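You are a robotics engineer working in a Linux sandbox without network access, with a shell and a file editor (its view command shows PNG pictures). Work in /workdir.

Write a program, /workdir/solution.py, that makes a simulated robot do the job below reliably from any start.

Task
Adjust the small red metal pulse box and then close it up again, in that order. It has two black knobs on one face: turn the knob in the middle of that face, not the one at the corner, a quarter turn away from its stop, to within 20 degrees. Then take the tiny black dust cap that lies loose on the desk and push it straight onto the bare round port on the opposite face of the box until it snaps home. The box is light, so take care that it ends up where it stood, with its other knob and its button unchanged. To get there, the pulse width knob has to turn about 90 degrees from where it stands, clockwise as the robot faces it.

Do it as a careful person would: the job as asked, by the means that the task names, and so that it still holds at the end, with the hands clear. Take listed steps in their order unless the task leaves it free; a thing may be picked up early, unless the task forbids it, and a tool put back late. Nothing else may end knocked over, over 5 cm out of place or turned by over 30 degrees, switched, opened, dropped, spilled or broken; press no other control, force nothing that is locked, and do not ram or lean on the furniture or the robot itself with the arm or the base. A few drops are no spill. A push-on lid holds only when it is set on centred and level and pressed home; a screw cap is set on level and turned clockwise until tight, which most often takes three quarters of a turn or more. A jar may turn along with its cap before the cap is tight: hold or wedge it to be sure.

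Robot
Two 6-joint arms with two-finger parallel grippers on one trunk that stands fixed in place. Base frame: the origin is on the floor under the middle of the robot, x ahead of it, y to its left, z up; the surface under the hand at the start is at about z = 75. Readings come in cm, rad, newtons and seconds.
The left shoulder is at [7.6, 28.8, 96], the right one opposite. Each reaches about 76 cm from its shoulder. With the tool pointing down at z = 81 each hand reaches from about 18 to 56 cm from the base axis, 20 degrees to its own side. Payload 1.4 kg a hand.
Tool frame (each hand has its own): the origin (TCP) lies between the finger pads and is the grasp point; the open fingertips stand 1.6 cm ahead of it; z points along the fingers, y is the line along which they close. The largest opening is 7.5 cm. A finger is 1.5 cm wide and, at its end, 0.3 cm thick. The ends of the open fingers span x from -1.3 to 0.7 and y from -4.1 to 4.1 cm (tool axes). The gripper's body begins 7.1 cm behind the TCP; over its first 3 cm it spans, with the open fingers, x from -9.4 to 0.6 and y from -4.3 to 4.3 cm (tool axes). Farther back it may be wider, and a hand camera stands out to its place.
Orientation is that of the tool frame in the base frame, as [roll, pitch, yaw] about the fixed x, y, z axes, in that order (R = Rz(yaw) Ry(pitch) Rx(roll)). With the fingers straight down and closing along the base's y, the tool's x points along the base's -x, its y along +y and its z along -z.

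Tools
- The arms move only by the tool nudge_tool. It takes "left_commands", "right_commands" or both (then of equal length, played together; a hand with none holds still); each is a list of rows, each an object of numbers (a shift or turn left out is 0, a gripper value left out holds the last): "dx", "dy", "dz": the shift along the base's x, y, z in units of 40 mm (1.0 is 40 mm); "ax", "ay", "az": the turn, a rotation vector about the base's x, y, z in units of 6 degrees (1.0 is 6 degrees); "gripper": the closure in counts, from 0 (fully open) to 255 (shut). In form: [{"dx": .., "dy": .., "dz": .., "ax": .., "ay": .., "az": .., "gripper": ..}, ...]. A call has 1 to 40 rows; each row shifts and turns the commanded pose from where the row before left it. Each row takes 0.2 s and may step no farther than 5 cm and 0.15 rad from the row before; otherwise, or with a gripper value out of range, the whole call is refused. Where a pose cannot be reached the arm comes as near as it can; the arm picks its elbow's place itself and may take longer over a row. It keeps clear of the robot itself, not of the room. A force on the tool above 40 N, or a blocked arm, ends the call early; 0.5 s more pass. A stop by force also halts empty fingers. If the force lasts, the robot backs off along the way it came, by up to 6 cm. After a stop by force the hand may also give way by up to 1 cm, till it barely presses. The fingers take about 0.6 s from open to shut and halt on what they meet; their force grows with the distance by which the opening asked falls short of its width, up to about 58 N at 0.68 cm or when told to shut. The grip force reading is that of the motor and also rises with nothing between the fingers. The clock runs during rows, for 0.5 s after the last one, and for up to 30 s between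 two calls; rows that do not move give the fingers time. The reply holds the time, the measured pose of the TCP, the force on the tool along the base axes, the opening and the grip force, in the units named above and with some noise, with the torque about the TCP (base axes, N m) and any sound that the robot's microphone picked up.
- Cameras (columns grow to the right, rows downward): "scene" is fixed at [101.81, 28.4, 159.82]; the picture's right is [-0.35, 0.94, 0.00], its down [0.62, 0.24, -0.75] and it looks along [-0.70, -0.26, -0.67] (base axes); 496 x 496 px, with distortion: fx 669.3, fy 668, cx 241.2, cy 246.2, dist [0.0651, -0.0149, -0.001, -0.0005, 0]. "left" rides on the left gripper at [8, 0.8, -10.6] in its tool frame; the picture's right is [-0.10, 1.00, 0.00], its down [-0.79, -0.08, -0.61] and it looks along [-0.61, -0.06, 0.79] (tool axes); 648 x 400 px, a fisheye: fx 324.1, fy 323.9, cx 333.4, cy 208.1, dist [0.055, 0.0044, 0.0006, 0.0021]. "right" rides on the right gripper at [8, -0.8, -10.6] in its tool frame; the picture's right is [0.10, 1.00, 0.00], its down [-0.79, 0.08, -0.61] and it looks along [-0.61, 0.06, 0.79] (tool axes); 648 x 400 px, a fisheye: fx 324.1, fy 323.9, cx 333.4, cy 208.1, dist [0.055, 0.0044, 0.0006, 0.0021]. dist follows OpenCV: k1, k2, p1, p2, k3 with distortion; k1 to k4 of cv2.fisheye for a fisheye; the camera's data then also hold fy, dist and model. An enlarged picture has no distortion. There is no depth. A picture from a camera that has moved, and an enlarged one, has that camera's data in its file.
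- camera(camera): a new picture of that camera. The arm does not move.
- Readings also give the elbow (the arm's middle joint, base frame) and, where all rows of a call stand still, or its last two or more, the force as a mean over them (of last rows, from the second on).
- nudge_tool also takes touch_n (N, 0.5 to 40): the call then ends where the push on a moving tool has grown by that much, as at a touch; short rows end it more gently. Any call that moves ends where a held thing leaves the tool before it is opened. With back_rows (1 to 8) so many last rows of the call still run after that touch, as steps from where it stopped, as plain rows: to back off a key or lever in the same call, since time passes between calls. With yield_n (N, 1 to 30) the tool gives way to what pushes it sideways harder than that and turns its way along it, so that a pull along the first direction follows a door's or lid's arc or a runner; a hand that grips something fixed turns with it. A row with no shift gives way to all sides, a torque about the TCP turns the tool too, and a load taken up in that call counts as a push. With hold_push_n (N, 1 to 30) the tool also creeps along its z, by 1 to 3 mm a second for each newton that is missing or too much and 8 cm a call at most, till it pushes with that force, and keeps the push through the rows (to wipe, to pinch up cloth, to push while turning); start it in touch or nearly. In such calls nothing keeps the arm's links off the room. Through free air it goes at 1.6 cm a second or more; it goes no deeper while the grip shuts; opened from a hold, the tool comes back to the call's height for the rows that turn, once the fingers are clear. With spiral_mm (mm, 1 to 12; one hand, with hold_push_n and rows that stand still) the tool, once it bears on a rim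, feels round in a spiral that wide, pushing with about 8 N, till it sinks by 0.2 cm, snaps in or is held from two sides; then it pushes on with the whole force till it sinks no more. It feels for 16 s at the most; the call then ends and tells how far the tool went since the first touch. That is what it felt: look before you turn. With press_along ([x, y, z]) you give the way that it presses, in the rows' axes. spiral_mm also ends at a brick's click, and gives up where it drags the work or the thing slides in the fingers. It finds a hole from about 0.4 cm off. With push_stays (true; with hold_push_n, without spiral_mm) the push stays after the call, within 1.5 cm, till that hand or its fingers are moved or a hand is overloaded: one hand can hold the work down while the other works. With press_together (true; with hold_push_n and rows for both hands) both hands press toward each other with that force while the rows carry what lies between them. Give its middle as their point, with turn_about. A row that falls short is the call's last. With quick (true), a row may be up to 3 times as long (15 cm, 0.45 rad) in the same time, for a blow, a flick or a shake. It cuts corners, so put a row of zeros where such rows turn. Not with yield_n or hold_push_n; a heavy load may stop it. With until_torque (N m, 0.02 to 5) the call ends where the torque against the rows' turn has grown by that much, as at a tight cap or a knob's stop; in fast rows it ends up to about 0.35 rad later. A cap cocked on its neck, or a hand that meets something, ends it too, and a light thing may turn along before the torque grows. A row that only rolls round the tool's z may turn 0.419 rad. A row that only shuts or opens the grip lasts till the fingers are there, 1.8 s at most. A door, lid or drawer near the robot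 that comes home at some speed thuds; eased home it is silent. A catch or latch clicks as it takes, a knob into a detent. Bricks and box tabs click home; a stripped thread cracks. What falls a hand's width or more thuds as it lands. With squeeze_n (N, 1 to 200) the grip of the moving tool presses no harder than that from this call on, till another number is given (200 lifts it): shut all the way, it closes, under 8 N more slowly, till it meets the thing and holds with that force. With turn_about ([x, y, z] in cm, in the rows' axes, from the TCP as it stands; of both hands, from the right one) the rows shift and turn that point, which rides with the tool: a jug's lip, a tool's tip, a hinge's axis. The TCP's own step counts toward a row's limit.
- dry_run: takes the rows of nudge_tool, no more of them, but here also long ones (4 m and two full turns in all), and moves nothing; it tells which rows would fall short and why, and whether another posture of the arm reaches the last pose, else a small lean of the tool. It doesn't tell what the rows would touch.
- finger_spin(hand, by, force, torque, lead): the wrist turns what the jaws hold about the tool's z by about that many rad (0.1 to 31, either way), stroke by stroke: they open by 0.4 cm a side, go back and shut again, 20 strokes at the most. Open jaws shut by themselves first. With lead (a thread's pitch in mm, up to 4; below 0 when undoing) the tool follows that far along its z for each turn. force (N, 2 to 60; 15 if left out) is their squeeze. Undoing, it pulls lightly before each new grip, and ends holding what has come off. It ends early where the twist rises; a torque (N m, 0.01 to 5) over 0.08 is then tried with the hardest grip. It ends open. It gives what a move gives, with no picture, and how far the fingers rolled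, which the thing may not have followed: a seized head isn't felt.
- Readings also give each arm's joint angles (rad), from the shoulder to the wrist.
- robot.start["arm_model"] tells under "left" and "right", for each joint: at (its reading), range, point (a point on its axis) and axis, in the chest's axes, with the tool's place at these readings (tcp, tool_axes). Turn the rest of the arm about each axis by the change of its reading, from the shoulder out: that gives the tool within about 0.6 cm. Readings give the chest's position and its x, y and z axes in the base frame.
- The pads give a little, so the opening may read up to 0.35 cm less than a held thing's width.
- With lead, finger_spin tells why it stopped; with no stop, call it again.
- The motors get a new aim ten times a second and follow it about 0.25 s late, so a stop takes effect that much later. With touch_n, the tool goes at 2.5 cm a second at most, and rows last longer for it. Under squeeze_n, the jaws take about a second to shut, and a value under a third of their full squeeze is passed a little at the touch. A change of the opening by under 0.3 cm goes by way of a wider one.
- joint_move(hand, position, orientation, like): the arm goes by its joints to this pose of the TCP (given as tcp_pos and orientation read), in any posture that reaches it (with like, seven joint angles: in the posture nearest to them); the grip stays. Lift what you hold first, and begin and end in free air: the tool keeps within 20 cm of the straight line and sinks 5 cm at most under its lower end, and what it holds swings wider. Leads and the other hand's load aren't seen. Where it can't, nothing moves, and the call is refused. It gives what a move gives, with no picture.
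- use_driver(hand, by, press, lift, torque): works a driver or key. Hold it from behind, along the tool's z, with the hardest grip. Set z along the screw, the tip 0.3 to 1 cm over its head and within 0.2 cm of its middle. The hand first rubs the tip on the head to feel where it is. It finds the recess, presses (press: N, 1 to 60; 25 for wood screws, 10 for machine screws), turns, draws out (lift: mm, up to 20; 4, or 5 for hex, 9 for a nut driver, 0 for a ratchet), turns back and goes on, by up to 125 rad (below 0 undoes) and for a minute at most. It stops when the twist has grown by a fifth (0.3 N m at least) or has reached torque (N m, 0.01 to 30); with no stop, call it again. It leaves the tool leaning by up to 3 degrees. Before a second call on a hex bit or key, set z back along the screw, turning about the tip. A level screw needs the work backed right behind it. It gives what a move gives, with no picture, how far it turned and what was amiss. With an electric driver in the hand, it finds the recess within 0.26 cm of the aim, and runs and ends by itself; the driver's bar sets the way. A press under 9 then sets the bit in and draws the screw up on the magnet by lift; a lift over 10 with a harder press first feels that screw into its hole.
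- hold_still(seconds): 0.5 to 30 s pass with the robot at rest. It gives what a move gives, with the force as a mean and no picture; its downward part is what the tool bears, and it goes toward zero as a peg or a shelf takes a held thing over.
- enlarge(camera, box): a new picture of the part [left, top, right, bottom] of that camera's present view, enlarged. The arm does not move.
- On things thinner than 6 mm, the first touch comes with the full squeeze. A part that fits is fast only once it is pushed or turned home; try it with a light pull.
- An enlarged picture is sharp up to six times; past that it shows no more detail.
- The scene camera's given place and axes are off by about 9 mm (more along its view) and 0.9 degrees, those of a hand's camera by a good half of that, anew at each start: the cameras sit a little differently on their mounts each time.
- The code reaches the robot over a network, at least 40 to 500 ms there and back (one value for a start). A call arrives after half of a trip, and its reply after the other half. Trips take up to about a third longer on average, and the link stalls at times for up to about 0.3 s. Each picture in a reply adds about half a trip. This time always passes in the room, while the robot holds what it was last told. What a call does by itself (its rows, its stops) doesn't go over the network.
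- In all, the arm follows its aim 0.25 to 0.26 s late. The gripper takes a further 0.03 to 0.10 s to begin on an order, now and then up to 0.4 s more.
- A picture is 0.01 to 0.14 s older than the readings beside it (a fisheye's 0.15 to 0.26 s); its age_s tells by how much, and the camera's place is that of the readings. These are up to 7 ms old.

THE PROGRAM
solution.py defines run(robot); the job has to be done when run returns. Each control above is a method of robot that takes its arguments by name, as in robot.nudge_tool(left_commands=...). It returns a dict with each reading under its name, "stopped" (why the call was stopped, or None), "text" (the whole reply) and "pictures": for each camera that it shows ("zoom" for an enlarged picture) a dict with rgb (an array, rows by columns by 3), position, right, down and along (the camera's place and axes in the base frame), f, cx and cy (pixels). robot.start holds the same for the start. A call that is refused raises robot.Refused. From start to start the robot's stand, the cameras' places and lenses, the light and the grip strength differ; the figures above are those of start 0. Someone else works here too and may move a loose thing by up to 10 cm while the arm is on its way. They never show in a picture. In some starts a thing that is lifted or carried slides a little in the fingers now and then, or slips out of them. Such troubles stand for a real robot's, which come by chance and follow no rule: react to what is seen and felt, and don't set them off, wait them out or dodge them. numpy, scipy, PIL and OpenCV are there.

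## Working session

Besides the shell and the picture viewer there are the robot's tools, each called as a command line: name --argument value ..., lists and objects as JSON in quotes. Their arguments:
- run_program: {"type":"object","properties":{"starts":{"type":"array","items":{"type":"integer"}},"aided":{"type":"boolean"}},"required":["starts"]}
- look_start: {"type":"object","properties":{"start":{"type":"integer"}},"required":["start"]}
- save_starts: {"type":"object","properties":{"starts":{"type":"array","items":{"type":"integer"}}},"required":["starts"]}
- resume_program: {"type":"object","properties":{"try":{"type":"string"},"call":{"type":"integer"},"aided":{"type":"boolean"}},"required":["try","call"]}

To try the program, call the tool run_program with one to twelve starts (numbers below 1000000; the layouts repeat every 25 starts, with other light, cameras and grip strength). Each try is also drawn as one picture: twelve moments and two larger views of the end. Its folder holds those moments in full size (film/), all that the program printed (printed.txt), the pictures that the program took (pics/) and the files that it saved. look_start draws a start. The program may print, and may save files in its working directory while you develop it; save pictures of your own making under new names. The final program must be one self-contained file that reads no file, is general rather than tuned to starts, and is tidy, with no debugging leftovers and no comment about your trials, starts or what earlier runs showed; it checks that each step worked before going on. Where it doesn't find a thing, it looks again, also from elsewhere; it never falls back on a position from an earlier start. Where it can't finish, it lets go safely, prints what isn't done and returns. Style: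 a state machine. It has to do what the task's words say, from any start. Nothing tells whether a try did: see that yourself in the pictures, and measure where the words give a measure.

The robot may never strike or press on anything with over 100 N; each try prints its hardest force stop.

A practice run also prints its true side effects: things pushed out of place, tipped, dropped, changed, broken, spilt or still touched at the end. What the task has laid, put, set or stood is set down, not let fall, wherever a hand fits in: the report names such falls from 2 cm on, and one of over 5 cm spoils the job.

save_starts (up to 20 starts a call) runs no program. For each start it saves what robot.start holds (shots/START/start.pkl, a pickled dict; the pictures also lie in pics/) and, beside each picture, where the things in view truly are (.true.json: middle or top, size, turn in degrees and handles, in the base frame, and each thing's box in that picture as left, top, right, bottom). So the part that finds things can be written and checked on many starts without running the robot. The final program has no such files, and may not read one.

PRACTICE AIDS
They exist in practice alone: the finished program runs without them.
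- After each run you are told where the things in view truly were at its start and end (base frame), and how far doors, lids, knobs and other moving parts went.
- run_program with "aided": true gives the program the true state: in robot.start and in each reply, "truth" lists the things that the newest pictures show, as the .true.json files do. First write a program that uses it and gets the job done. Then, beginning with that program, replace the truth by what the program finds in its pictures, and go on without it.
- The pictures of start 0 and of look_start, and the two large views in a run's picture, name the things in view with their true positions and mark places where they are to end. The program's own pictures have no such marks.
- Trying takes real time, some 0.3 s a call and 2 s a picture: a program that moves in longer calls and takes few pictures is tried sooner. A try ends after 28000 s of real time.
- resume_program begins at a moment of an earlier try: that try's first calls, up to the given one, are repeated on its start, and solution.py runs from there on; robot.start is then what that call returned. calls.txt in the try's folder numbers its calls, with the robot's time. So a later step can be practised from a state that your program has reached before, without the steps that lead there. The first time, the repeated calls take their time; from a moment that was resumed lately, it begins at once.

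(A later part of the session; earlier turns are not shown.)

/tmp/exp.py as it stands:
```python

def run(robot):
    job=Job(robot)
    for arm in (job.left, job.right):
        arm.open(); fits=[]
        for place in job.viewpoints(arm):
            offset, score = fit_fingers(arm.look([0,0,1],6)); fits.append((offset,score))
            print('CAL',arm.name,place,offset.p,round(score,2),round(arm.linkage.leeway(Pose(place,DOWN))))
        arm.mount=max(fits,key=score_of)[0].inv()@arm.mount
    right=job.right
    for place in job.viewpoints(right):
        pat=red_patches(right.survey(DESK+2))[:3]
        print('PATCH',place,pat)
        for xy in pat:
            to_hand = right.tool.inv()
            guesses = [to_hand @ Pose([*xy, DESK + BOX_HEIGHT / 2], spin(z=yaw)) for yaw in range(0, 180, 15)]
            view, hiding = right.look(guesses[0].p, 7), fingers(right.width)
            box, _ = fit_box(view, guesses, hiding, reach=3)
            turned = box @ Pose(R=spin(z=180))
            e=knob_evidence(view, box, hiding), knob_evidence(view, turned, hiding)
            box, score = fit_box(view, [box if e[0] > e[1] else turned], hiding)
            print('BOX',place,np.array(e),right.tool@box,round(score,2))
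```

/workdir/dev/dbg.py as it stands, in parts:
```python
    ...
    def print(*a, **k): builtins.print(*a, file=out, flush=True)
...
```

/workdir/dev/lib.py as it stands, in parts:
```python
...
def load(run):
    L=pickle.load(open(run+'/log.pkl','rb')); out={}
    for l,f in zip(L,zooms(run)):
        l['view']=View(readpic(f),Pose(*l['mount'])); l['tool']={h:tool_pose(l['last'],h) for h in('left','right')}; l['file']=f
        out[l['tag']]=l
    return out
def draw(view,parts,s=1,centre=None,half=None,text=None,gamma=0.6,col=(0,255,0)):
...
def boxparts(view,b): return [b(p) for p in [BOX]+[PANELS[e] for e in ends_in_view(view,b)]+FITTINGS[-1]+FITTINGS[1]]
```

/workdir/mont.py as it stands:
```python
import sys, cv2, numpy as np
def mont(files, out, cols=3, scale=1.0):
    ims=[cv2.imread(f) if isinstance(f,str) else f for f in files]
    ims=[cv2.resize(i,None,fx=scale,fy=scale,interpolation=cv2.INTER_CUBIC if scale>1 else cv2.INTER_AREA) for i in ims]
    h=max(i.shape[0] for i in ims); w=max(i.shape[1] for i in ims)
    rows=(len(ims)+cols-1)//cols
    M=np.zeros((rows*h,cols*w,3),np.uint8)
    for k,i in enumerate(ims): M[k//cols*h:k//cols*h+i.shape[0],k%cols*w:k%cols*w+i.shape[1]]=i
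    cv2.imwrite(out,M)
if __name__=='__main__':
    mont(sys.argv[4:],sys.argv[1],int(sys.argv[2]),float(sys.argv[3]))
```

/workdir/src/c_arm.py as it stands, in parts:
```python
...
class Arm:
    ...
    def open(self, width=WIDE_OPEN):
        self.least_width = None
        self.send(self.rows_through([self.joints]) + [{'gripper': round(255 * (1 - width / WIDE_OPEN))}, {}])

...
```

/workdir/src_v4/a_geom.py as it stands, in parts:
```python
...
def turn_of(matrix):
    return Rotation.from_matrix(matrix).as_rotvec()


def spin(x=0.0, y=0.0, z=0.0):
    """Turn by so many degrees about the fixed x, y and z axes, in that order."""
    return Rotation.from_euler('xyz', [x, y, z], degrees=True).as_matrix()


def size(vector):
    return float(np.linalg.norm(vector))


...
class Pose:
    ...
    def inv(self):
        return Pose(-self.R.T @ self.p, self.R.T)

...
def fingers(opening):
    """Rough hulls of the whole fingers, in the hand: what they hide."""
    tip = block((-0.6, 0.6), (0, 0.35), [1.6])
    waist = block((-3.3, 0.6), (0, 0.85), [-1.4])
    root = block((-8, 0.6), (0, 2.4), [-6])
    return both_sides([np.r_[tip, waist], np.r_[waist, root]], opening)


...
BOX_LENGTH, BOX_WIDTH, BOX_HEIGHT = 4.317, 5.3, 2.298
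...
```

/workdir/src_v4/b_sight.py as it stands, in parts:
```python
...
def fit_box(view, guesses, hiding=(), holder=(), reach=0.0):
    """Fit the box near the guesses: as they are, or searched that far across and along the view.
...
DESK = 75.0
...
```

run_program --starts '[103,104,111,112,113,114]' --aided true

```text
start 103: the program ran to its end; ended at 104 s after 42 calls; force stops 0; side effects: none; picture: runs/027_start103/film.png
truly, at the start (base frame, cm): pulse width knob middle [30.8, -8.0, 76.2], turned to 0.0 degrees (shut 0.0, open 270.0); pulse box fibre port middle [36.3, -9.8, 76.2], turned 90.0 degrees; green plug middle [39.0, 5.9, 75.3], turned -143.0 degrees; pulse box dust cap middle [47.0, 10.0, 75.5], turned 180.0 degrees; red pulse box middle [33.5, -8.1, 76.1], turned 0.0 degrees; transformer wire middle [37.6, 1.5, 75.3]; transformer wire middle [37.8, 1.4, 75.3]; driver dust cap middle [41.0, 1.2, 75.8], turned -89.0 degrees; pulse rate knob middle [30.9, -6.4, 76.2], turned to 0.0 degrees (shut 0.0, open 270.0); gate transformer board middle [32.9, -0.7, 76.4], turned -5.0 degrees; driver board middle [44.5, 1.0, 76.0], turned 1.0 degrees; 4A gate lead plug middle [49.8, 0.3, 75.3], turned 160.0 degrees; 3A gate lead plug middle [50.3, -1.0, 75.3], turned 137.0 degrees; yellow-ringed fibre plug's bayonet sleeve middle [56.2, -12.6, 75.9], turned to 0.0 degrees (shut 90.0, open 0.0); 2A gate lead plug middle [52.3, -1.3, 75.3], turned -38.0 degrees; white phono tail middle [54.4, -7.6, 75.5]
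truly, at the end (base frame, cm): pulse width knob middle [30.8, -8.0, 76.2], turned to 0.0 degrees (shut 0.0, open 270.0); pulse box fibre port middle [36.3, -9.8, 76.2], turned 90.0 degrees; pulse rate knob middle [30.9, -6.4, 76.2], turned to 0.0 degrees (shut 0.0, open 270.0); gate transformer board middle [32.9, -0.7, 76.4], turned -5.0 degrees; red pulse box middle [33.5, -8.1, 76.1], turned 0.0 degrees; transformer wire middle [37.6, 1.5, 75.3]; transformer wire middle [37.8, 1.4, 75.3]; driver dust cap middle [41.0, 1.2, 75.8], turned -89.0 degrees; green plug middle [39.0, 5.9, 75.3], turned -143.0 degrees; driver board middle [44.5, 1.0, 76.0], turned 1.0 degrees; pulse box dust cap middle [47.0, 10.0, 75.5], turned 180.0 degrees; 4A gate lead plug middle [49.8, 0.3, 75.3], turned 160.0 degrees; 3A gate lead plug middle [50.3, -1.0, 75.3], turned 137.0 degrees; 1A gate lead plug middle [52.1, -3.0, 75.3], turned 155.0 degrees; 2A gate lead plug middle [52.3, -1.3, 75.3], turned -38.0 degrees; audio jack plug middle [52.9, -3.5, 76.0], turned -5.0 degrees
truly, parts that move: pulse width knob turns from 0 (shut) to 270 (open) degrees: 0 at the start, 0 to 0 on the way, 0 at the end; pulse rate knob turns from 0 (shut) to 270 (open) degrees: 0 at the start, 0 to 0 on the way, 0 at the end; yellow-ringed fibre plug's bayonet sleeve turns from 90 (shut) to 0 (open) degrees: 0 at the start, 0 to 0 on the way, 0 at the end; phase switch slides from 0 (shut) to 2 (open) mm: 0 at the start, 0 to 0 on the way, 0 at the end; pulse box power button slides from 0 (shut) to 2 (open) mm: -0 at the start, -0 to -0 on the way, -0 at the end

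start 104: the program ran to its end; ended at 99 s after 46 calls; force stops 0; side effects: none; picture: runs/027_start104/film.png
truly, at the start (base frame, cm): pulse width knob middle [35.8, -13.0, 76.2], turned to 0.0 degrees (shut 0.0, open 270.0); pulse box fibre port middle [41.3, -14.8, 76.2], turned 90.0 degrees; red pulse box middle [38.5, -13.1, 76.1], turned 0.0 degrees; pulse rate knob middle [35.9, -11.4, 76.2], turned to 0.0 degrees (shut 0.0, open 270.0); pulse box power button middle [41.0, -13.5, 76.2], slid to -0.0 (shut 0.0, open 0.2); gate transformer board middle [37.9, -5.7, 76.4], turned -5.0 degrees; green plug middle [44.0, 0.9, 75.3], turned -143.0 degrees; transformer wire middle [42.6, -3.5, 75.3]; transformer wire middle [42.8, -3.6, 75.3]; driver dust cap middle [46.0, -3.8, 75.8], turned -89.0 degrees; driver board middle [49.5, -4.0, 76.0], turned 1.0 degrees; pulse box dust cap middle [52.0, 5.0, 75.5], turned 180.0 degrees; 4A gate lead plug middle [54.8, -4.7, 75.3], turned 160.0 degrees; white phono tail middle [59.4, -12.6, 75.5]; audio jack plug middle [57.9, -8.5, 76.0], turned -5.0 degrees; yellow-ringed fibre plug middle [62.4, -17.4, 75.8], turned 96.0 degrees
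truly, at the end (base frame, cm): pulse width knob middle [35.8, -13.0, 76.2], turned to 0.0 degrees (shut 0.0, open 270.0); pulse box fibre port middle [41.3, -14.8, 76.2], turned 90.0 degrees; gate transformer board middle [37.9, -5.7, 76.4], turned -5.0 degrees; pulse rate knob middle [35.9, -11.4, 76.2], turned to 0.0 degrees (shut 0.0, open 270.0); red pulse box middle [38.5, -13.1, 76.1], turned 0.0 degrees; transformer wire middle [42.6, -3.5, 75.3]; transformer wire middle [42.8, -3.6, 75.3]; green plug middle [44.0, 0.9, 75.3], turned -143.0 degrees; pulse box power button middle [41.0, -13.5, 76.2], slid to -0.0 (shut 0.0, open 0.2); driver dust cap middle [46.0, -3.8, 75.8], turned -89.0 degrees; driver board middle [49.5, -4.0, 76.0], turned 1.0 degrees; pulse box dust cap middle [52.0, 5.0, 75.5], turned 180.0 degrees; 4A gate lead plug middle [54.8, -4.7, 75.3], turned 160.0 degrees; 3A gate lead plug middle [55.3, -6.0, 75.3], turned 137.0 degrees; audio jack plug middle [57.9, -8.5, 76.0], turned -5.0 degrees; white phono plug middle [59.5, -8.5, 75.9], turned -26.0 degrees
truly, parts that move: pulse width knob turns from 0 (shut) to 270 (open) degrees: 0 at the start, 0 to 0 on the way, 0 at the end; pulse rate knob turns from 0 (shut) to 270 (open) degrees: 0 at the start, 0 to 0 on the way, 0 at the end; pulse box power button slides from 0 (shut) to 2 (open) mm: -0 at the start, -0 to -0 on the way, -0 at the end; phase switch slides from 0 (shut) to 2 (open) mm: 0 at the start, 0 to 0 on the way, 0 at the end; yellow-ringed fibre plug's bayonet sleeve turns from 90 (shut) to 0 (open) degrees: 0 at the start, 0 to 0 on the way, 0 at the end

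start 111: the program ran to its end; ended at 127 s after 50 calls; force stops 0; side effects: none; picture: runs/027_start111/film.png
truly, at the start (base frame, cm): pulse width knob middle [35.8, -8.0, 76.2], turned to 0.0 degrees (shut 0.0, open 270.0); pulse box fibre port middle [41.3, -9.8, 76.2], turned 90.0 degrees; red pulse box middle [38.5, -8.1, 76.1], turned 0.0 degrees; pulse box power button middle [41.0, -8.5, 76.2], slid to -0.0 (shut 0.0, open 0.2); pulse rate knob middle [35.9, -6.4, 76.2], turned to 0.0 degrees (shut 0.0, open 270.0); gate transformer board middle [37.9, -0.7, 76.4], turned -5.0 degrees; transformer wire middle [42.8, 1.4, 75.3]; transformer wire middle [42.6, 1.5, 75.3]; driver dust cap middle [46.0, 1.2, 75.8], turned -89.0 degrees; driver board middle [49.5, 1.0, 76.0], turned 1.0 degrees; audio jack plug middle [57.9, -3.5, 76.0], turned -5.0 degrees; 3A gate lead plug middle [55.3, -1.0, 75.3], turned 137.0 degrees; yellow-ringed fibre plug middle [62.4, -12.4, 75.8], turned 96.0 degrees; green plug middle [44.0, 5.9, 75.3], turned -143.0 degrees; 4A gate lead plug middle [54.8, 0.3, 75.3], turned 160.0 degrees; black audio lead middle [61.5, -8.4, 75.2]
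truly, at the end (base frame, cm): pulse width knob middle [35.8, -8.0, 76.2], turned to 0.0 degrees (shut 0.0, open 270.0); pulse box fibre port middle [41.3, -9.8, 76.2], turned 90.0 degrees; pulse rate knob middle [35.9, -6.4, 76.2], turned to 0.0 degrees (shut 0.0, open 270.0); gate transformer board middle [37.9, -0.7, 76.4], turned -5.0 degrees; red pulse box middle [38.5, -8.1, 76.1], turned 0.0 degrees; transformer wire middle [42.6, 1.5, 75.3]; pulse box power button middle [41.0, -8.5, 76.2], slid to -0.0 (shut 0.0, open 0.2); transformer wire middle [42.8, 1.4, 75.3]; green plug middle [44.0, 5.9, 75.3], turned -143.0 degrees; driver dust cap middle [46.0, 1.2, 75.8], turned -89.0 degrees; phase switch middle [49.1, -0.1, 75.7], slid to 0.0 (shut 0.0, open 0.2); driver board middle [49.5, 1.0, 76.0], turned 1.0 degrees; pulse box dust cap middle [52.0, 10.0, 75.5], turned 180.0 degrees; 4A gate lead plug middle [54.8, 0.3, 75.3], turned 160.0 degrees; audio jack plug middle [57.9, -3.5, 76.0], turned -5.0 degrees; white phono plug middle [59.5, -3.5, 75.9], turned -26.0 degrees
truly, parts that move: pulse width knob turns from 0 (shut) to 270 (open) degrees: 0 at the start, 0 to 0 on the way, 0 at the end; pulse box power button slides from 0 (shut) to 2 (open) mm: -0 at the start, -0 to -0 on the way, -0 at the end; pulse rate knob turns from 0 (shut) to 270 (open) degrees: 0 at the start, 0 to 0 on the way, 0 at the end; phase switch slides from 0 (shut) to 2 (open) mm: 0 at the start, 0 to 0 on the way, 0 at the end; yellow-ringed fibre plug's bayonet sleeve turns from 90 (shut) to 0 (open) degrees: 0 at the start, 0 to 0 on the way, 0 at the end

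start 112: the program ran to its end; ended at 108 s after 47 calls; force stops 0; side effects: none; picture: runs/027_start112/film.png
truly, at the start (base frame, cm): pulse width knob middle [30.8, -8.0, 76.2], turned to 0.0 degrees (shut 0.0, open 270.0); pulse box fibre port middle [36.3, -9.8, 76.2], turned 90.0 degrees; green plug middle [39.0, 5.9, 75.3], turned -143.0 degrees; gate transformer board middle [32.9, -0.7, 76.4], turned -5.0 degrees; transformer wire middle [37.6, 1.5, 75.3]; transformer wire middle [37.8, 1.4, 75.3]; driver dust cap middle [41.0, 1.2, 75.8], turned -89.0 degrees; pulse box dust cap middle [47.0, 10.0, 75.5], turned 180.0 degrees; red pulse box middle [33.5, -8.1, 76.1], turned 0.0 degrees; pulse rate knob middle [30.9, -6.4, 76.2], turned to 0.0 degrees (shut 0.0, open 270.0); pulse box power button middle [36.0, -8.5, 76.2], slid to -0.0 (shut 0.0, open 0.2); driver board middle [44.5, 1.0, 76.0], turned 1.0 degrees; audio jack plug middle [52.9, -3.5, 76.0], turned -5.0 degrees; white phono plug middle [54.5, -3.5, 75.9], turned -26.0 degrees; number 4 gate lead middle [59.0, 2.7, 75.2]; driver power lead middle [59.2, 2.8, 75.2]
truly, at the end (base frame, cm): pulse width knob middle [30.8, -8.0, 76.2], turned to 0.0 degrees (shut 0.0, open 270.0); pulse box fibre port middle [36.3, -9.8, 76.2], turned 90.0 degrees; gate transformer board middle [32.9, -0.7, 76.4], turned -5.0 degrees; pulse rate knob middle [30.9, -6.4, 76.2], turned to 0.0 degrees (shut 0.0, open 270.0); red pulse box middle [33.5, -8.1, 76.1], turned 0.0 degrees; transformer wire middle [37.6, 1.5, 75.3]; transformer wire middle [37.8, 1.4, 75.3]; pulse box power button middle [36.0, -8.5, 76.2], slid to -0.0 (shut 0.0, open 0.2); green plug middle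 [39.0, 5.9, 75.3], turned -143.0 degrees; driver dust cap middle [41.0, 1.2, 75.8], turned -89.0 degrees; driver board middle [44.5, 1.0, 76.0], turned 1.0 degrees; pulse box dust cap middle [47.0, 10.0, 75.5], turned 180.0 degrees; 4A gate lead plug middle [49.8, 0.3, 75.3], turned 160.0 degrees; 3A gate lead plug middle [50.3, -1.0, 75.3], turned 137.0 degrees; 2A gate lead plug middle [52.3, -1.3, 75.3], turned -38.0 degrees; audio jack plug middle [52.9, -3.5, 76.0], turned -5.0 degrees
truly, parts that move: pulse width knob turns from 0 (shut) to 270 (open) degrees: 0 at the start, 0 to 0 on the way, 0 at the end; pulse rate knob turns from 0 (shut) to 270 (open) degrees: 0 at the start, 0 to 0 on the way, 0 at the end; pulse box power button slides from 0 (shut) to 2 (open) mm: -0 at the start, -0 to -0 on the way, -0 at the end; phase switch slides from 0 (shut) to 2 (open) mm: 0 at the start, 0 to 0 on the way, 0 at the end; yellow-ringed fibre plug's bayonet sleeve turns from 90 (shut) to 0 (open) degrees: 0 at the start, 0 to 0 on the way, 0 at the end

start 113: the program ran to its end; ended at 109 s after 48 calls; force stops 0; side effects: none; picture: runs/027_start113/film.png
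truly, at the start (base frame, cm): pulse width knob middle [35.8, -13.0, 76.2], turned to 0.0 degrees (shut 0.0, open 270.0); pulse box fibre port middle [41.3, -14.8, 76.2], turned 90.0 degrees; gate transformer board middle [37.9, -5.7, 76.4], turned -5.0 degrees; pulse rate knob middle [35.9, -11.4, 76.2], turned to 0.0 degrees (shut 0.0, open 270.0); red pulse box middle [38.5, -13.1, 76.1], turned 0.0 degrees; green plug middle [44.0, 0.9, 75.3], turned -143.0 degrees; transformer wire middle [42.6, -3.5, 75.3]; transformer wire middle [42.8, -3.6, 75.3]; driver dust cap middle [46.0, -3.8, 75.8], turned -89.0 degrees; driver board middle [49.5, -4.0, 76.0], turned 1.0 degrees; pulse box dust cap middle [52.0, 5.0, 75.5], turned 180.0 degrees; 4A gate lead plug middle [54.8, -4.7, 75.3], turned 160.0 degrees; 3A gate lead plug middle [55.3, -6.0, 75.3], turned 137.0 degrees; 2A gate lead plug middle [57.3, -6.3, 75.3], turned -38.0 degrees; 1A gate lead plug middle [57.1, -8.0, 75.3], turned 155.0 degrees; black twist tie middle [58.5, -13.1, 75.5]
truly, at the end (base frame, cm): pulse width knob middle [35.8, -13.0, 76.2], turned to 0.0 degrees (shut 0.0, open 270.0); pulse box fibre port middle [41.3, -14.8, 76.2], turned 90.0 degrees; gate transformer board middle [37.9, -5.7, 76.4], turned -5.0 degrees; pulse rate knob middle [35.9, -11.4, 76.2], turned to 0.0 degrees (shut 0.0, open 270.0); red pulse box middle [38.5, -13.1, 76.1], turned 0.0 degrees; transformer wire middle [42.6, -3.5, 75.3]; transformer wire middle [42.8, -3.6, 75.3]; green plug middle [44.0, 0.9, 75.3], turned -143.0 degrees; driver dust cap middle [46.0, -3.8, 75.8], turned -89.0 degrees; driver board middle [49.5, -4.0, 76.0], turned 1.0 degrees; pulse box dust cap middle [52.0, 5.0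, 75.5], turned 180.0 degrees; 4A gate lead plug middle [54.8, -4.7, 75.3], turned 160.0 degrees; 3A gate lead plug middle [55.3, -6.0, 75.3], turned 137.0 degrees; 2A gate lead plug middle [57.3, -6.3, 75.3], turned -38.0 degrees; 1A gate lead plug middle [57.1, -8.0, 75.3], turned 155.0 degrees; audio jack plug middle [57.9, -8.5, 76.0], turned -5.0 degrees
truly, parts that move: pulse width knob turns from 0 (shut) to 270 (open) degrees: 0 at the start, 0 to 0 on the way, 0 at the end; pulse rate knob turns from 0 (shut) to 270 (open) degrees: 0 at the start, 0 to 0 on the way, 0 at the end; yellow-ringed fibre plug's bayonet sleeve turns from 90 (shut) to 0 (open) degrees: 0 at the start, 0 to 0 on the way, 0 at the end; pulse box power button slides from 0 (shut) to 2 (open) mm: -0 at the start, -0 to -0 on the way, -0 at the end; phase switch slides from 0 (shut) to 2 (open) mm: 0 at the start, 0 to 0 on the way, 0 at the end

start 114: the program ran to its end; ended at 112 s after 49 calls; force stops 0; side effects: none; picture: runs/027_start114/film.png
truly, at the start (base frame, cm): pulse width knob middle [35.8, -8.0, 76.2], turned to 0.0 degrees (shut 0.0, open 270.0); pulse box fibre port middle [41.3, -9.8, 76.2], turned 90.0 degrees; pulse rate knob middle [35.9, -6.4, 76.2], turned to 0.0 degrees (shut 0.0, open 270.0); red pulse box middle [38.5, -8.1, 76.1], turned 0.0 degrees; gate transformer board middle [37.9, -0.7, 76.4], turned -5.0 degrees; pulse box power button middle [41.0, -8.5, 76.2], slid to -0.0 (shut 0.0, open 0.2); transformer wire middle [42.6, 1.5, 75.3]; transformer wire middle [42.8, 1.4, 75.3]; green plug middle [44.0, 5.9, 75.3], turned -143.0 degrees; driver dust cap middle [46.0, 1.2, 75.8], turned -89.0 degrees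; driver board middle [49.5, 1.0, 76.0], turned 1.0 degrees; pulse box dust cap middle [52.0, 10.0, 75.5], turned 180.0 degrees; 4A gate lead plug middle [54.8, 0.3, 75.3], turned 160.0 degrees; 3A gate lead plug middle [55.3, -1.0, 75.3], turned 137.0 degrees; black twist tie middle [58.5, -8.1, 75.5]; audio jack plug middle [57.9, -3.5, 76.0], turned -5.0 degrees
truly, at the end (base frame, cm): pulse width knob middle [35.8, -8.0, 76.2], turned to 0.0 degrees (shut 0.0, open 270.0); pulse box fibre port middle [41.3, -9.8, 76.2], turned 90.0 degrees; pulse rate knob middle [35.9, -6.4, 76.2], turned to 0.0 degrees (shut 0.0, open 270.0); gate transformer board middle [37.9, -0.7, 76.4], turned -5.0 degrees; red pulse box middle [38.5, -8.1, 76.1], turned 0.0 degrees; pulse box power button middle [41.0, -8.5, 76.2], slid to -0.0 (shut 0.0, open 0.2); transformer wire middle [42.6, 1.5, 75.3]; transformer wire middle [42.8, 1.4, 75.3]; green plug middle [44.0, 5.9, 75.3], turned -143.0 degrees; driver dust cap middle [46.0, 1.2, 75.8], turned -89.0 degrees; phase switch middle [49.1, -0.1, 75.7], slid to 0.0 (shut 0.0, open 0.2); driver board middle [49.5, 1.0, 76.0], turned 1.0 degrees; pulse box dust cap middle [52.0, 10.0, 75.5], turned 180.0 degrees; 4A gate lead plug middle [54.8, 0.3, 75.3], turned 160.0 degrees; 3A gate lead plug middle [55.3, -1.0, 75.3], turned 137.0 degrees; 1A gate lead plug middle [57.1, -3.0, 75.3], turned 155.0 degrees
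truly, parts that move: pulse width knob turns from 0 (shut) to 270 (open) degrees: 0 at the start, 0 to 0 on the way, 0 at the end; pulse rate knob turns from 0 (shut) to 270 (open) degrees: 0 at the start, 0 to 0 on the way, 0 at the end; pulse box power button slides from 0 (shut) to 2 (open) mm: -0 at the start, -0 to -0 on the way, -0 at the end; phase switch slides from 0 (shut) to 2 (open) mm: 0 at the start, 0 to 0 on the way, 0 at the end; yellow-ringed fibre plug's bayonet sleeve turns from 90 (shut) to 0 (open) degrees: 0 at the start, 0 to 0 on the way, 0 at the end
```

```bash
cd /workdir; for d in runs/027_*; do echo == $d; grep -E "^CAL" $d/out.txt | sed -e 's/np.int64//g' -e 's/CAL //' -e 's/, 91.0//' -e 's/[()]//g'; grep -E "^BOX|Trace|Error" $d/out.txt | sed -e 's/np.int64//g' -e 's/, 91.0//' -e 's/[()]//g'; done
```

```text
== runs/027_start103
left [34, 10] [-0.77  0.09  0.08] 0.73 23
left [42, 18] [-0.78  0.09  0.09] 1.0 18
left [35, -2] [-0.78  0.09  0.09] 1.0 10
left [26, 18] [-0.78  0.09  0.09] 1.0 29
left [26, 0] [-0.78  0.09  0.08] 1.0 22
right [34, -10] [-0.17  0.03  0.18] 0.97 23
right [42, -18] [-0.17  0.03  0.19] 0.92 18
right [35, 2] [-0.17  0.03  0.19] 1.0 10
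right [26, -18] [-0.17  0.03  0.19] 0.95 29
right [26, 0] [-0.17  0.03  0.18] 1.0 22
BOX [34, -10] [1.   0.02] <[33.92 -5.86 76.66] [ 5.3 -2.6 -2.6]> 0.8
BOX [34, -10] [0.99 0.2 ] <[64.58  0.78 68.14] [  1.7   4.  112.7]> 0.17
BOX [42, -18] [0.97 0.63] <[34.72 -6.32 76.52] [ 4.2 -3.2 -2.9]> 1.0
BOX [42, -18] [0.   0.01] <[59.55 -8.45 71.78] [  25.9   19.5 -120.5]> 0.22
BOX [42, -18] [0.   0.58] <[61.02 -8.22 68.71] [ -16.8   25.2 -100.9]> 0.14
BOX [26, -18] [0.99 0.5 ] <[38.55 -3.31 72.76] [14.6 13.3  5.3]> 0.43
BOX [26, 0] [0.98 0.  ] <[32.55 -5.49 76.15] [ 5.7 -0.9 -2.6]> 0.93
== runs/027_start104
left [34, 10] [-0.87 -0.05  1.47] 0.99 23
left [42, 18] [-0.87 -0.05  1.47] 1.0 18
left [35, -2] [-0.87 -0.05  1.47] 0.92 10
left [26, 18] [-0.87 -0.05  1.46] 1.0 29
left [26, 0] [-0.87 -0.05  1.47] 0.91 22
right [34, -10] [ 0.18  0.55 -0.23] 0.94 23
right [42, -18] [ 0.18  0.55 -0.23] 0.89 18
right [35, 2] [ 0.18  0.55 -0.23] 0.98 10
right [26, -18] [ 0.18  0.55 -0.24] 0.64 29
right [26, 0] [ 0.18  0.55 -0.23] 0.89 22
BOX [34, -10] [0.   0.47] <[ 40.62 -10.57  74.34] [-21.2  29.4 -85.6]> 0.73
BOX [34, -10] [0.7 0. ] <[70.7  -4.79 71.17] [  9.6   6.1 107.9]> 0.14
BOX [34, -10] [0. 1.] <[66.19 -8.56 72.08] [-43.2  -0.4 166.9]> 0.16
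BOX [42, -18] [0.01 1.  ] <[ 39.28 -12.1   76.17] [ 2.4 -3.5 -0.3]> 0.75
BOX [42, -18] [1. 0.] <[71.87 -5.1  70.1 ] [ 0.1 -4.6 55.9]> 0.24
BOX [42, -18] [0.14 0.53] <[64.09 -7.28 72.59] [  34.6   23.3 -174.3]> 0.18
BOX [35, 2] [0.5 0. ] <[66.24 -6.89 72.4 ] [10.1 25.3 93.7]> 0.27
BOX [35, 2] [0.94 0.05] <[ 38.55 -10.68  75.44] [ 4.5 -2.2  0.3]> 0.85
BOX [26, -18] [1. 0.] <[ 39.04 -11.44  77.01] [ 3.  -2.  -0.3]> 0.98
BOX [26, -18] [0. 0.] <[73.11 -4.46 75.39] [-15.4   4.4 -70.1]> 0.25
BOX [26, -18] [0.73 0.35] <[68.29 -5.82 72.17] [30.3  3.4 97. ]> 0.23
BOX [26, 0] [0.  0.5] <[ 38.52 -10.85  75.72] [  4.5   2.4 -89.9]> 0.72
== runs/027_start111
left [34, 10] [ 0.43 -0.5  -0.45] 0.96 23
left [42, 18] [ 0.43 -0.5  -0.45] 1.0 18
left [35, -2] [ 0.42 -0.5  -0.45] 0.93 10
left [26, 18] [ 0.43 -0.5  -0.45] 1.0 29
left [26, 0] [ 0.43 -0.5  -0.45] 0.92 22
right [34, -10] [-0.48  0.07  0.04] 0.8 23
right [42, -18] [-0.48  0.07  0.05] 0.73 18
right [35, 2] [-0.48  0.07  0.04] 1.0 10
right [26, -18] [-0.48  0.07  0.05] 0.63 29
right [26, 0] [-0.48  0.07  0.04] 0.7 22
BOX [34, -10] [1. 0.] <[38.09 -8.53 75.95] [-0.5  2.7  0.4]> 0.89
BOX [34, -10] [0.07 0.7 ] <[64.1  -5.23 70.18] [-65.5  -1.7 166.9]> 0.25
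BOX [34, -10] [0.   0.47] <[ 66.67 -10.29  65.84] [  -9.5    1.3 -139.7]> 0.07
BOX [42, -18] [0.98 0.18] <[37.77 -8.46 76.29] [-0.6  2.4  0.4]> 0.76
BOX [42, -18] [0.   0.52] <[ 59.09 -10.19  74.37] [  29.4   24.1 -120.5]> 0.16
BOX [42, -18] [0.93 0.  ] <[70.93 -6.9  69.6 ] [22.  -3.1 27.1]> 0.05
BOX [35, 2] [0.02 0.26] <[67.52 -6.04 66.86] [   8.5   -2.7 -166.4]> 0.07
BOX [35, 2] [0.96 0.04] <[38.27 -8.63 76.24] [-0.4  2.   0.9]> 0.85
BOX [35, 2] [0.5 0. ] <[47.51 -3.63 85.6 ] [ 8.3 19.6 62.2]> 0.36
BOX [26, -18] [0.6  0.15] <[63.34 -4.12 71.5 ] [  3.4 -17.7 100. ]> 0.25
BOX [26, -18] [0.  0.5] <[38.15 -9.04 75.24] [  1.2  21.7 -71.3]> 0.48
BOX [26, -18] [0.5 0.5] <[ 51.27 -11.22  80.66] [  -7.9   16.4 -134.4]> 0.14
BOX [26, 0] [0.5 0.5] <[65.71 -7.25 68.04] [ -1.2  -4.5 178.6]> 0.13
BOX [26, 0] [0.5 0.5] <[50.96 -4.7  80.46] [ -6.4   6.  -13.1]> 0.3
BOX [26, 0] [1.  0.5] <[38.33 -8.65 75.81] [-0.6  2.2  0.8]> 0.97
== runs/027_start112
left [34, 10] [-0.38 -0.89  0.39] 0.74 23
left [42, 18] [-0.38 -0.89  0.4 ] 0.97 18
left [35, -2] [-0.38 -0.89  0.4 ] 0.97 10
left [26, 18] [-0.38 -0.89  0.4 ] 0.97 29
left [26, 0] [-0.38 -0.89  0.39] 0.98 22
right [34, -10] [-0.04  0.3   0.38] 0.55 23
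right [42, -18] [-0.04  0.3   0.39] 0.8 18
right [35, 2] [-0.04  0.3   0.39] 0.98 10
right [26, -18] [-0.04  0.3   0.39] 0.98 29
right [26, 0] [-0.04  0.3   0.39] 0.96 22
BOX [34, -10] [1.   0.01] <[33.05 -8.17 76.25] [ 1.3  2.4 -4.2]> 0.82
BOX [34, -10] [0.   0.01] <[57.06 -5.14 70.55] [  20.6   -1.2 -161.8]> 0.1
BOX [34, -10] [0.1  0.67] <[57.56 -6.46 70.96] [-46.    1.1 159.9]> 0.15
BOX [42, -18] [0.99 0.62] <[33.55 -7.47 76.71] [ 2.   2.6 -4.3]> 1.0
BOX [42, -18] [0.   0.51] <[57.26 -9.98 68.95] [  -5.4   18.1 -123.4]> 0.11
BOX [42, -18] [0.42 0.5 ] <[59.24 -9.6  75.65] [ -21.3   -7.6 -148. ]> 0.06
BOX [35, 2] [0.4 0. ] <[55.03 -5.55 75.1 ] [-22.9  -4.7  18.9]> 0.24
BOX [26, -18] [0.99 0.  ] <[33.48 -8.56 75.99] [ 0.9  3.3 -4.4]> 0.92
BOX [26, -18] [0.03 0.56] <[57.95 -6.84 71.86] [-49.5  -8.4 169.3]> 0.19
BOX [26, -18] [0.4 0. ] <[ 46.16 -10.83  81.79] [-3.2  7.6 71.3]> 0.2
BOX [26, 0] [0.5 0. ] <[40.61 -6.07 85.1 ] [15.6 16.3 60.1]> 0.41
BOX [26, 0] [1.   0.03] <[32.27 -8.95 75.94] [ 0.7  2.6 -4. ]> 0.95
== runs/027_start113
left [34, 10] [-0.03 -0.2  -0.04] 0.95 23
left [42, 18] [-0.03 -0.2  -0.04] 0.97 18
left [35, -2] [-0.03 -0.2  -0.04] 0.97 10
left [26, 18] [-0.03 -0.2  -0.04] 0.96 29
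left [26, 0] [-0.04 -0.2  -0.04] 0.97 22
right [34, -10] [-0.07  0.26  0.4 ] 0.78 23
right [42, -18] [-0.07  0.26  0.4 ] 0.8 18
right [35, 2] [-0.07  0.26  0.4 ] 1.0 10
right [26, -18] [-0.08  0.26  0.4 ] 0.55 29
right [26, 0] [-0.07  0.26  0.39] 0.79 22
BOX [34, -10] [0.   0.44] <[41.42 -9.94 71.51] [-17.4  22.6 -83.9]> 0.72
BOX [34, -10] [0.99 0.05] <[68.48 -2.99 68.04] [ -1.4  17.5 110.6]> 0.15
BOX [34, -10] [0.25 0.22] <[62.07 -5.29 73.14] [ -0.7  13.  121.3]> 0.11
BOX [42, -18] [1.   0.02] <[ 38.4  -12.12  76.4 ] [ 4.1 -2.   3.8]> 0.76
BOX [42, -18] [0.   0.41] <[62.88 -7.37 69.82] [   1.6   12.1 -172.9]> 0.13
BOX [42, -18] [0.  0.5] <[74.85 -5.2  68.79] [-18.4  40.8 -28.1]> 0.27
BOX [35, 2] [0.   0.04] <[65.42 -5.92 71.16] [ 22.9 -23.6  -0.1]> 0.27
BOX [35, 2] [0.94 0.05] <[ 38.9  -10.74  75.28] [ 5.  -0.2  4.3]> 0.85
BOX [35, 2] [0.95 0.06] <[ 38.91 -10.76  75.26] [4.9 0.  4.3]> 0.86
BOX [26, -18] [1. 0.] <[ 38.03 -10.35  76.98] [ 4.2 -0.5  3.8]> 0.96
BOX [26, -18] [0.2 0. ] <[71.25 -2.58 68.87] [15.8 -6.1 98.6]> 0.2
BOX [26, -18] [0.   0.86] <[62.91 -5.09 74.91] [  55.2   32.3 -153.4]> 0.25
BOX [26, 0] [0.5 1. ] <[38.4  -9.82 75.26] [4.5 0.4 4.1]> 0.97
== runs/027_start114
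left [34, 10] [-0.01  0.17  0.01] 0.77 23
left [42, 18] [-0.01  0.17  0.01] 1.0 18
left [35, -2] [-0.01  0.17  0.02] 0.96 10
left [26, 18] [-0.01  0.17  0.02] 0.99 29
left [26, 0] [-0.01  0.17  0.02] 0.87 22
right [34, -10] [-0.7   0.29 -0.12] 0.81 23
right [42, -18] [-0.7   0.29 -0.11] 0.9 18
right [35, 2] [-0.7   0.29 -0.12] 1.0 10
right [26, -18] [-0.7   0.29 -0.11] 0.79 29
right [26, 0] [-0.7   0.29 -0.12] 0.65 22
BOX [34, -10] [1. 0.] <[39.22 -7.73 76.38] [ 0.9 -2.  -5.2]> 0.82
BOX [34, -10] [0.43 0.  ] <[69.76 -3.25 72.2 ] [ 13.3  11.7 100. ]> 0.15
BOX [34, -10] [0.81 0.01] <[60.54 -5.7  75.81] [ 22.9   6.7 114.2]> 0.09
BOX [42, -18] [0.98 0.3 ] <[39.87 -7.63 76.04] [-0.9 -2.2 -5.4]> 0.75
BOX [42, -18] [0.  0.9] <[63.41 -8.13 70.28] [ -13.5   11.5 -167.8]> 0.07
BOX [42, -18] [0.5 0.5] <[68.04 -8.58 74.9 ] [ -26.2   24.6 -125.2]> 0.19
BOX [35, 2] [1.   0.13] <[66.22 -5.28 69.69] [  9.5   1.5 126. ]> 0.16
BOX [35, 2] [0.97 0.05] <[37.86 -7.06 76.22] [ 1.7 -2.2 -5. ]> 0.84
BOX [26, -18] [0.07 0.1 ] <[71.58 -5.24 75.99] [-18.9   6.9 -71.3]> 0.23
BOX [26, -18] [0.  0.5] <[41.77 -8.97 75.78] [-13.2  31.9 -74.8]> 0.62
BOX [26, -18] [0.5 0.5] <[68.91 -5.82 71.67] [ 48.4 -23.4 167.1]> 0.18
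BOX [26, 0] [0.68 0.35] <[39.55 -7.47 74.64] [ 4.   1.6 84.4]> 0.49
BOX [26, 0] [0.33 0.  ] <[73.49 -6.04 67.03] [  2.3   1.7 127.8]> 0.18
BOX [26, 0] [0.24 0.28] <[66.94 -8.81 70.67] [ -9.1  30.1 -71.7]> 0.37
```

```bash
cd /workdir && cat > dev/findset.py <<'E'
exec(open('/workdir/dev/lib.py').read())
BOXES=[(33.5,-8.1),(38.5,-13.1),(38.5,-8.1)]
def cases(prefix='027'):
    for run in sorted(glob.glob(f'/workdir/runs/{prefix}_*')):
        L=load(run)
        for t,l in L.items():
            if l['h']!='right' or not any(f[0]=='box' for f in l['fits']): continue
            tr=[x for x in l['truth'] or [] if x['name']=='red pulse box']
            v=l['view']; tool=l['tool']['right']
            # centre ray hit with z=DESK+BOX_HEIGHT/2
            cam=tool@v.camera; d=cam.R@np.r_[(np.array([324,324])-v.centre)/v.f,1]
            hit=cam.p+d*(DESK+BOX_HEIGHT/2-cam.p[2])/d[2]
            yield run.split('start')[-1],t,v,tool,hit[:2],l,(np.array(tr[0]['centre']) if tr else None)
if __name__=='__main__':
    ims=[]
    for s,t,v,tool,xy,l,tr in cases():
        if tr is None or size(xy-tr[:2])>6: continue
        _,p,R,sc=l['fits'][-1]; b=Pose(p,R)
        if sc<0.78 or abs(np.degrees(turn_of((tool@b).R))).max()>12: ims.append(draw(v,boxparts(v,b),text=f'{s} {t} {sc:.2f}'))
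    print(len(ims)); mont(ims,'/workdir/v/a.png',4,0.6)
E
python dev/findset.py
```

```text
11
```

View /workdir/v/a.png

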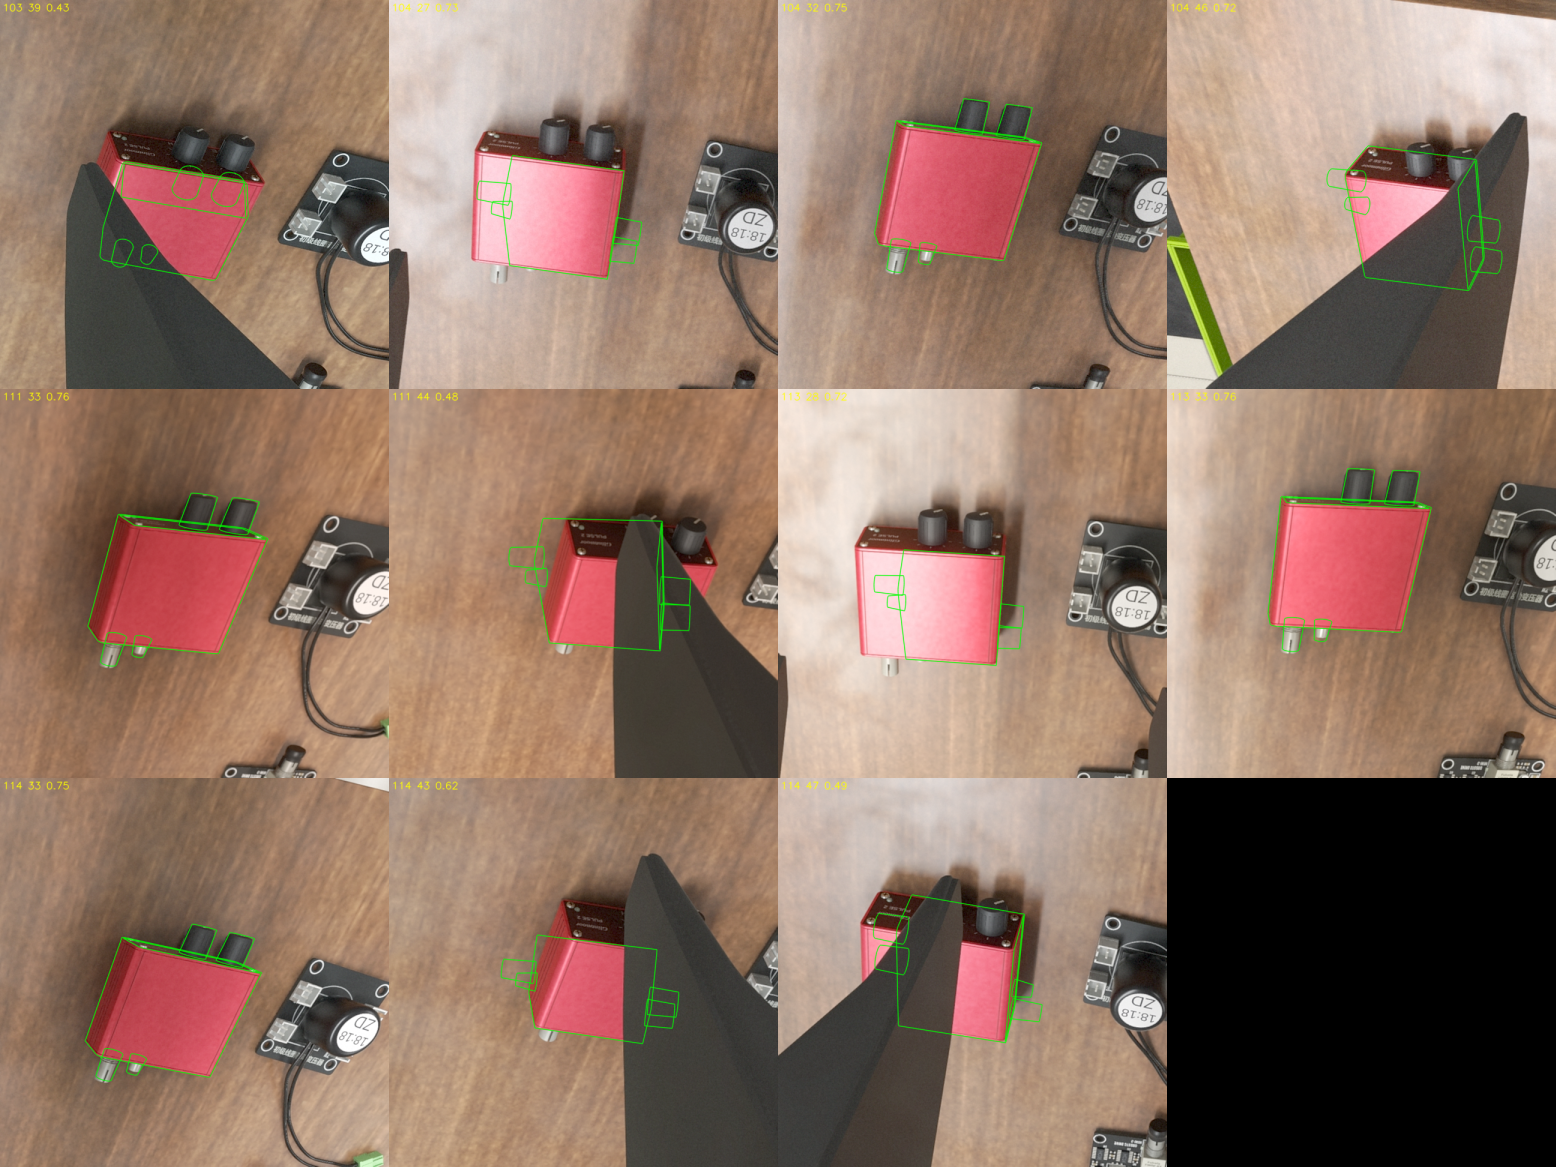

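```bash
cd /workdir && nproc && cat > dev/findtest.py <<'E'
exec(open('/workdir/dev/findset.py').read().split("if __name__")[0])
from multiprocessing import Pool
C=[c for c in cases() if c[6] is not None and size(c[4]-c[6][:2])<6]
def tilt(b): return np.degrees(np.arccos(b.R[2,2]))
def one(i):
    s,t,view,tool,xy,l,tr=C[i]; hiding=fingers(7.5); to_hand=tool.inv(); out=f'{s} {t:2d} '
    for name,groups in (('45r',[(range(y-15,y+16,15),3) for y in range(0,180,45)]),('45-',[(range(y-15,y+16,15),0) for y in range(0,180,45)]),):
        t0=time.process_time()
        fits=[fit_box(view,[to_hand@Pose([*xy,DESK+BOX_HEIGHT/2],spin(z=y)) for y in ys],hiding,reach=r) for ys,r in groups]
        fits=sorted([(tool@b,sc) for b,sc in fits],key=score_of,reverse=True)
        out+=f'| {name} {time.process_time()-t0:.0f}s '+' '.join(f'{sc:.2f}/y{(np.degrees(np.arctan2(b.R[1,0],b.R[0,0]))+45)%180-45:.0f}/t{tilt(b):.0f}/z{b.p[2]-76.1:.0f}' for b,sc in fits[:3]).ljust(56)
    return out
cv2.setNumThreads(1)
with Pool(4) as p:
    for o in p.imap(one,range(len(C))): print(o)
E
OMP_NUM_THREADS=1 python dev/findtest.py
```

```text
2
103 28 | 45r 4s 0.80/y-3/t6/z1 0.76/y-3/t6/z1 0.56/y87/t5/z-6           | 45- 3s 0.80/y-3/t6/z1 0.58/y88/t6/z5 0.10/y11/t15/z1           
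103 32 | 45r 4s 1.00/y-3/t5/z0 1.00/y-3/t5/z0 1.00/y-3/t5/z0            | 45- 3s 0.07/y-45/t17/z-1 0.02/y85/t13/z0 0.02/y-4/t3/z-0       
103 39 | 45r 4s 0.58/y-5/t30/z-2 0.43/y7/t20/z-3 0.41/y90/t10/z-1       | 45- 3s 0.85/y-3/t5/z1 0.41/y90/t10/z-1 0.12/y-45/t6/z-0        
103 42 | 45r 4s 0.93/y-3/t6/z0 0.48/y87/t7/z-3 0.11/y13/t5/z-1          | 45- 3s 0.46/y87/t5/z-3 0.40/y-4/t3/z0 0.32/y84/t6/z-3          
104 27 | 45r 3s 0.88/y-0/t5/z0 0.88/y-0/t5/z0 0.52/y90/t11/z-2          | 45- 3s 0.51/y90/t10/z-2 0.41/y-3/t3/z0 0.10/y129/t18/z2        
104 32 | 45r 3s 0.75/y-0/t4/z0 0.71/y-0/t4/z0 0.53/y90/t4/z-6           | 45- 3s 0.75/y-0/t4/z0 0.52/y90/t5/z4 0.11/y63/t21/z0           
104 38 | 45r 3s 0.85/y0/t5/z-1 0.85/y0/t5/z-1 0.39/y87/t3/z-5           | 45- 3s 0.24/y-1/t2/z-1 0.11/y89/t3/z-1 0.05/y-25/t13/z0        
104 41 | 45r 3s 0.98/y-0/t4/z1 0.52/y91/t4/z-1 0.12/y63/t6/z-2          | 45- 3s 0.98/y-0/t4/z1 0.92/y-0/t4/z1 0.52/y95/t19/z2           
104 46 | 45r 3s 0.95/y0/t5/z-0 0.72/y90/t5/z-0 0.69/y89/t6/z-1          | 45- 2s 0.27/y-14/t15/z-1 0.23/y2/t7/z-1 0.03/y66/t13/z-1       
111 28 | 45r 3s 0.89/y0/t3/z-0 0.49/y91/t9/z-3 0.37/y-3/t19/z-1         | 45- 2s 0.89/y0/t3/z-0 0.89/y0/t3/z-0 0.57/y90/t3/z4            
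111 33 | 45r 3s 0.76/y0/t3/z0 0.73/y0/t3/z0 0.50/y91/t3/z-7             | 45- 2s 0.76/y0/t3/z0 0.73/y0/t3/z0 0.40/y91/t3/z-1             
111 39 | 45r 3s 0.85/y1/t2/z0 0.85/y1/t2/z0 0.37/y89/t8/z-3             | 45- 2s 0.26/y2/t3/z0 0.08/y91/t13/z0 0.04/y-22/t19/z1          
111 44 | 45r 2s 0.94/y0/t3/z-1 0.48/y107/t20/z-2 0.46/y110/t20/z-3      | 45- 2s 0.58/y92/t8/z-2 0.48/y107/t20/z-2 0.34/y0/t3/z-0        
111 50 | 45r 2s 0.97/y1/t2/z-0 0.17/y24/t4/z-3 0.07/y86/t17/z-2         | 45- 2s 0.48/y88/t19/z1 0.20/y-4/t7/z-0 0.18/y22/t2/z-2         
112 28 | 45r 3s 0.82/y-4/t3/z0 0.78/y-4/t3/z0 0.56/y86/t4/z4            | 45- 2s 0.82/y-4/t3/z0 0.78/y-4/t3/z0 0.58/y86/t4/z5            
112 33 | 45r 3s 1.00/y-4/t3/z1 1.00/y-4/t3/z1 0.41/y85/t5/z6            | 45- 2s 0.05/y117/t16/z1 0.02/y-6/t1/z-0 0.02/y20/t7/z0         
112 41 | 45r 3s 0.92/y-4/t3/z-0 0.43/y82/t9/z-4 0.15/y111/t8/z-5        | 45- 3s 0.87/y-4/t3/z-0 0.38/y85/t4/z3 0.32/y-7/t5/z0           
112 47 | 45r 3s 0.95/y-4/t3/z-0 0.89/y-4/t3/z-0 0.44/y89/t6/z-4         | 45- 2s 0.24/y-4/t25/z2 0.15/y87/t9/z-0 0.06/y-13/t5/z1         
113 28 | 45r 3s 0.90/y4/t5/z-0 0.76/y1/t27/z-2 0.72/y94/t22/z-6         | 45- 2s 0.47/y94/t5/z-2 0.43/y1/t1/z0 0.39/y1/t1/z0             
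113 33 | 45r 3s 0.76/y4/t5/z0 0.76/y4/t5/z0 0.56/y94/t6/z5              | 45- 2s 0.76/y4/t5/z0 0.59/y94/t6/z4 0.11/y126/t15/z0           
113 39 | 45r 4s 0.85/y4/t5/z-1 0.85/y4/t5/z-1 0.38/y87/t19/z-3          | 45- 2s 0.24/y5/t7/z-1 0.10/y91/t6/z0 0.05/y-31/t11/z1          
113 40 | 45r 4s 0.86/y4/t5/z-1 0.86/y4/t5/z-1 0.39/y92/t5/z-3           | 45- 2s 0.15/y92/t12/z-1 0.07/y-24/t4/z0 0.06/y20/t1/z2         
113 43 | 45r 3s 0.96/y4/t4/z1 0.65/y95/t17/z1 0.64/y95/t17/z1           | 45- 2s 0.96/y4/t4/z1 0.65/y95/t16/z1 0.63/y95/t11/z-0          
113 48 | 45r 2s 0.61/y91/t7/z-4 0.30/y5/t8/z-5 0.19/y54/t8/z-4          | 45- 2s 0.08/y54/t3/z0 0.08/y-4/t9/z-0 0.04/y91/t11/z-1         
114 28 | 45r 3s 0.82/y-5/t2/z0 0.77/y-5/t2/z0 0.43/y85/t2/z-3           | 45- 2s 0.82/y-5/t2/z0 0.36/y85/t7/z2 0.35/y86/t4/z-1           
114 33 | 45r 3s 0.75/y-5/t2/z-0 0.72/y-5/t2/z-0 0.50/y85/t2/z-6         | 45- 2s 0.40/y85/t2/z0 0.32/y-5/t11/z1 0.30/y-5/t3/z-0          
114 39 | 45r 3s 0.84/y-5/t3/z0 0.80/y-5/t3/z0 0.42/y85/t3/z-4           | 45- 2s 0.28/y88/t14/z-1 0.24/y76/t13/z-0 0.10/y-24/t29/z1      
114 43 | 45r 2s 0.93/y-5/t1/z1 0.63/y86/t4/z-1 0.59/y101/t26/z-4        | 45- 2s 0.93/y-5/t1/z1 0.93/y-5/t1/z1 0.93/y-5/t1/z1            
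114 47 | 45r 2s 0.40/y-3/t5/z-1 0.29/y-4/t10/z-2 0.21/y82/t2/z-2        | 45- 2s 0.93/y-5/t3/z0 0.52/y84/t10/z-0 0.50/y84/t7/z-1         
```

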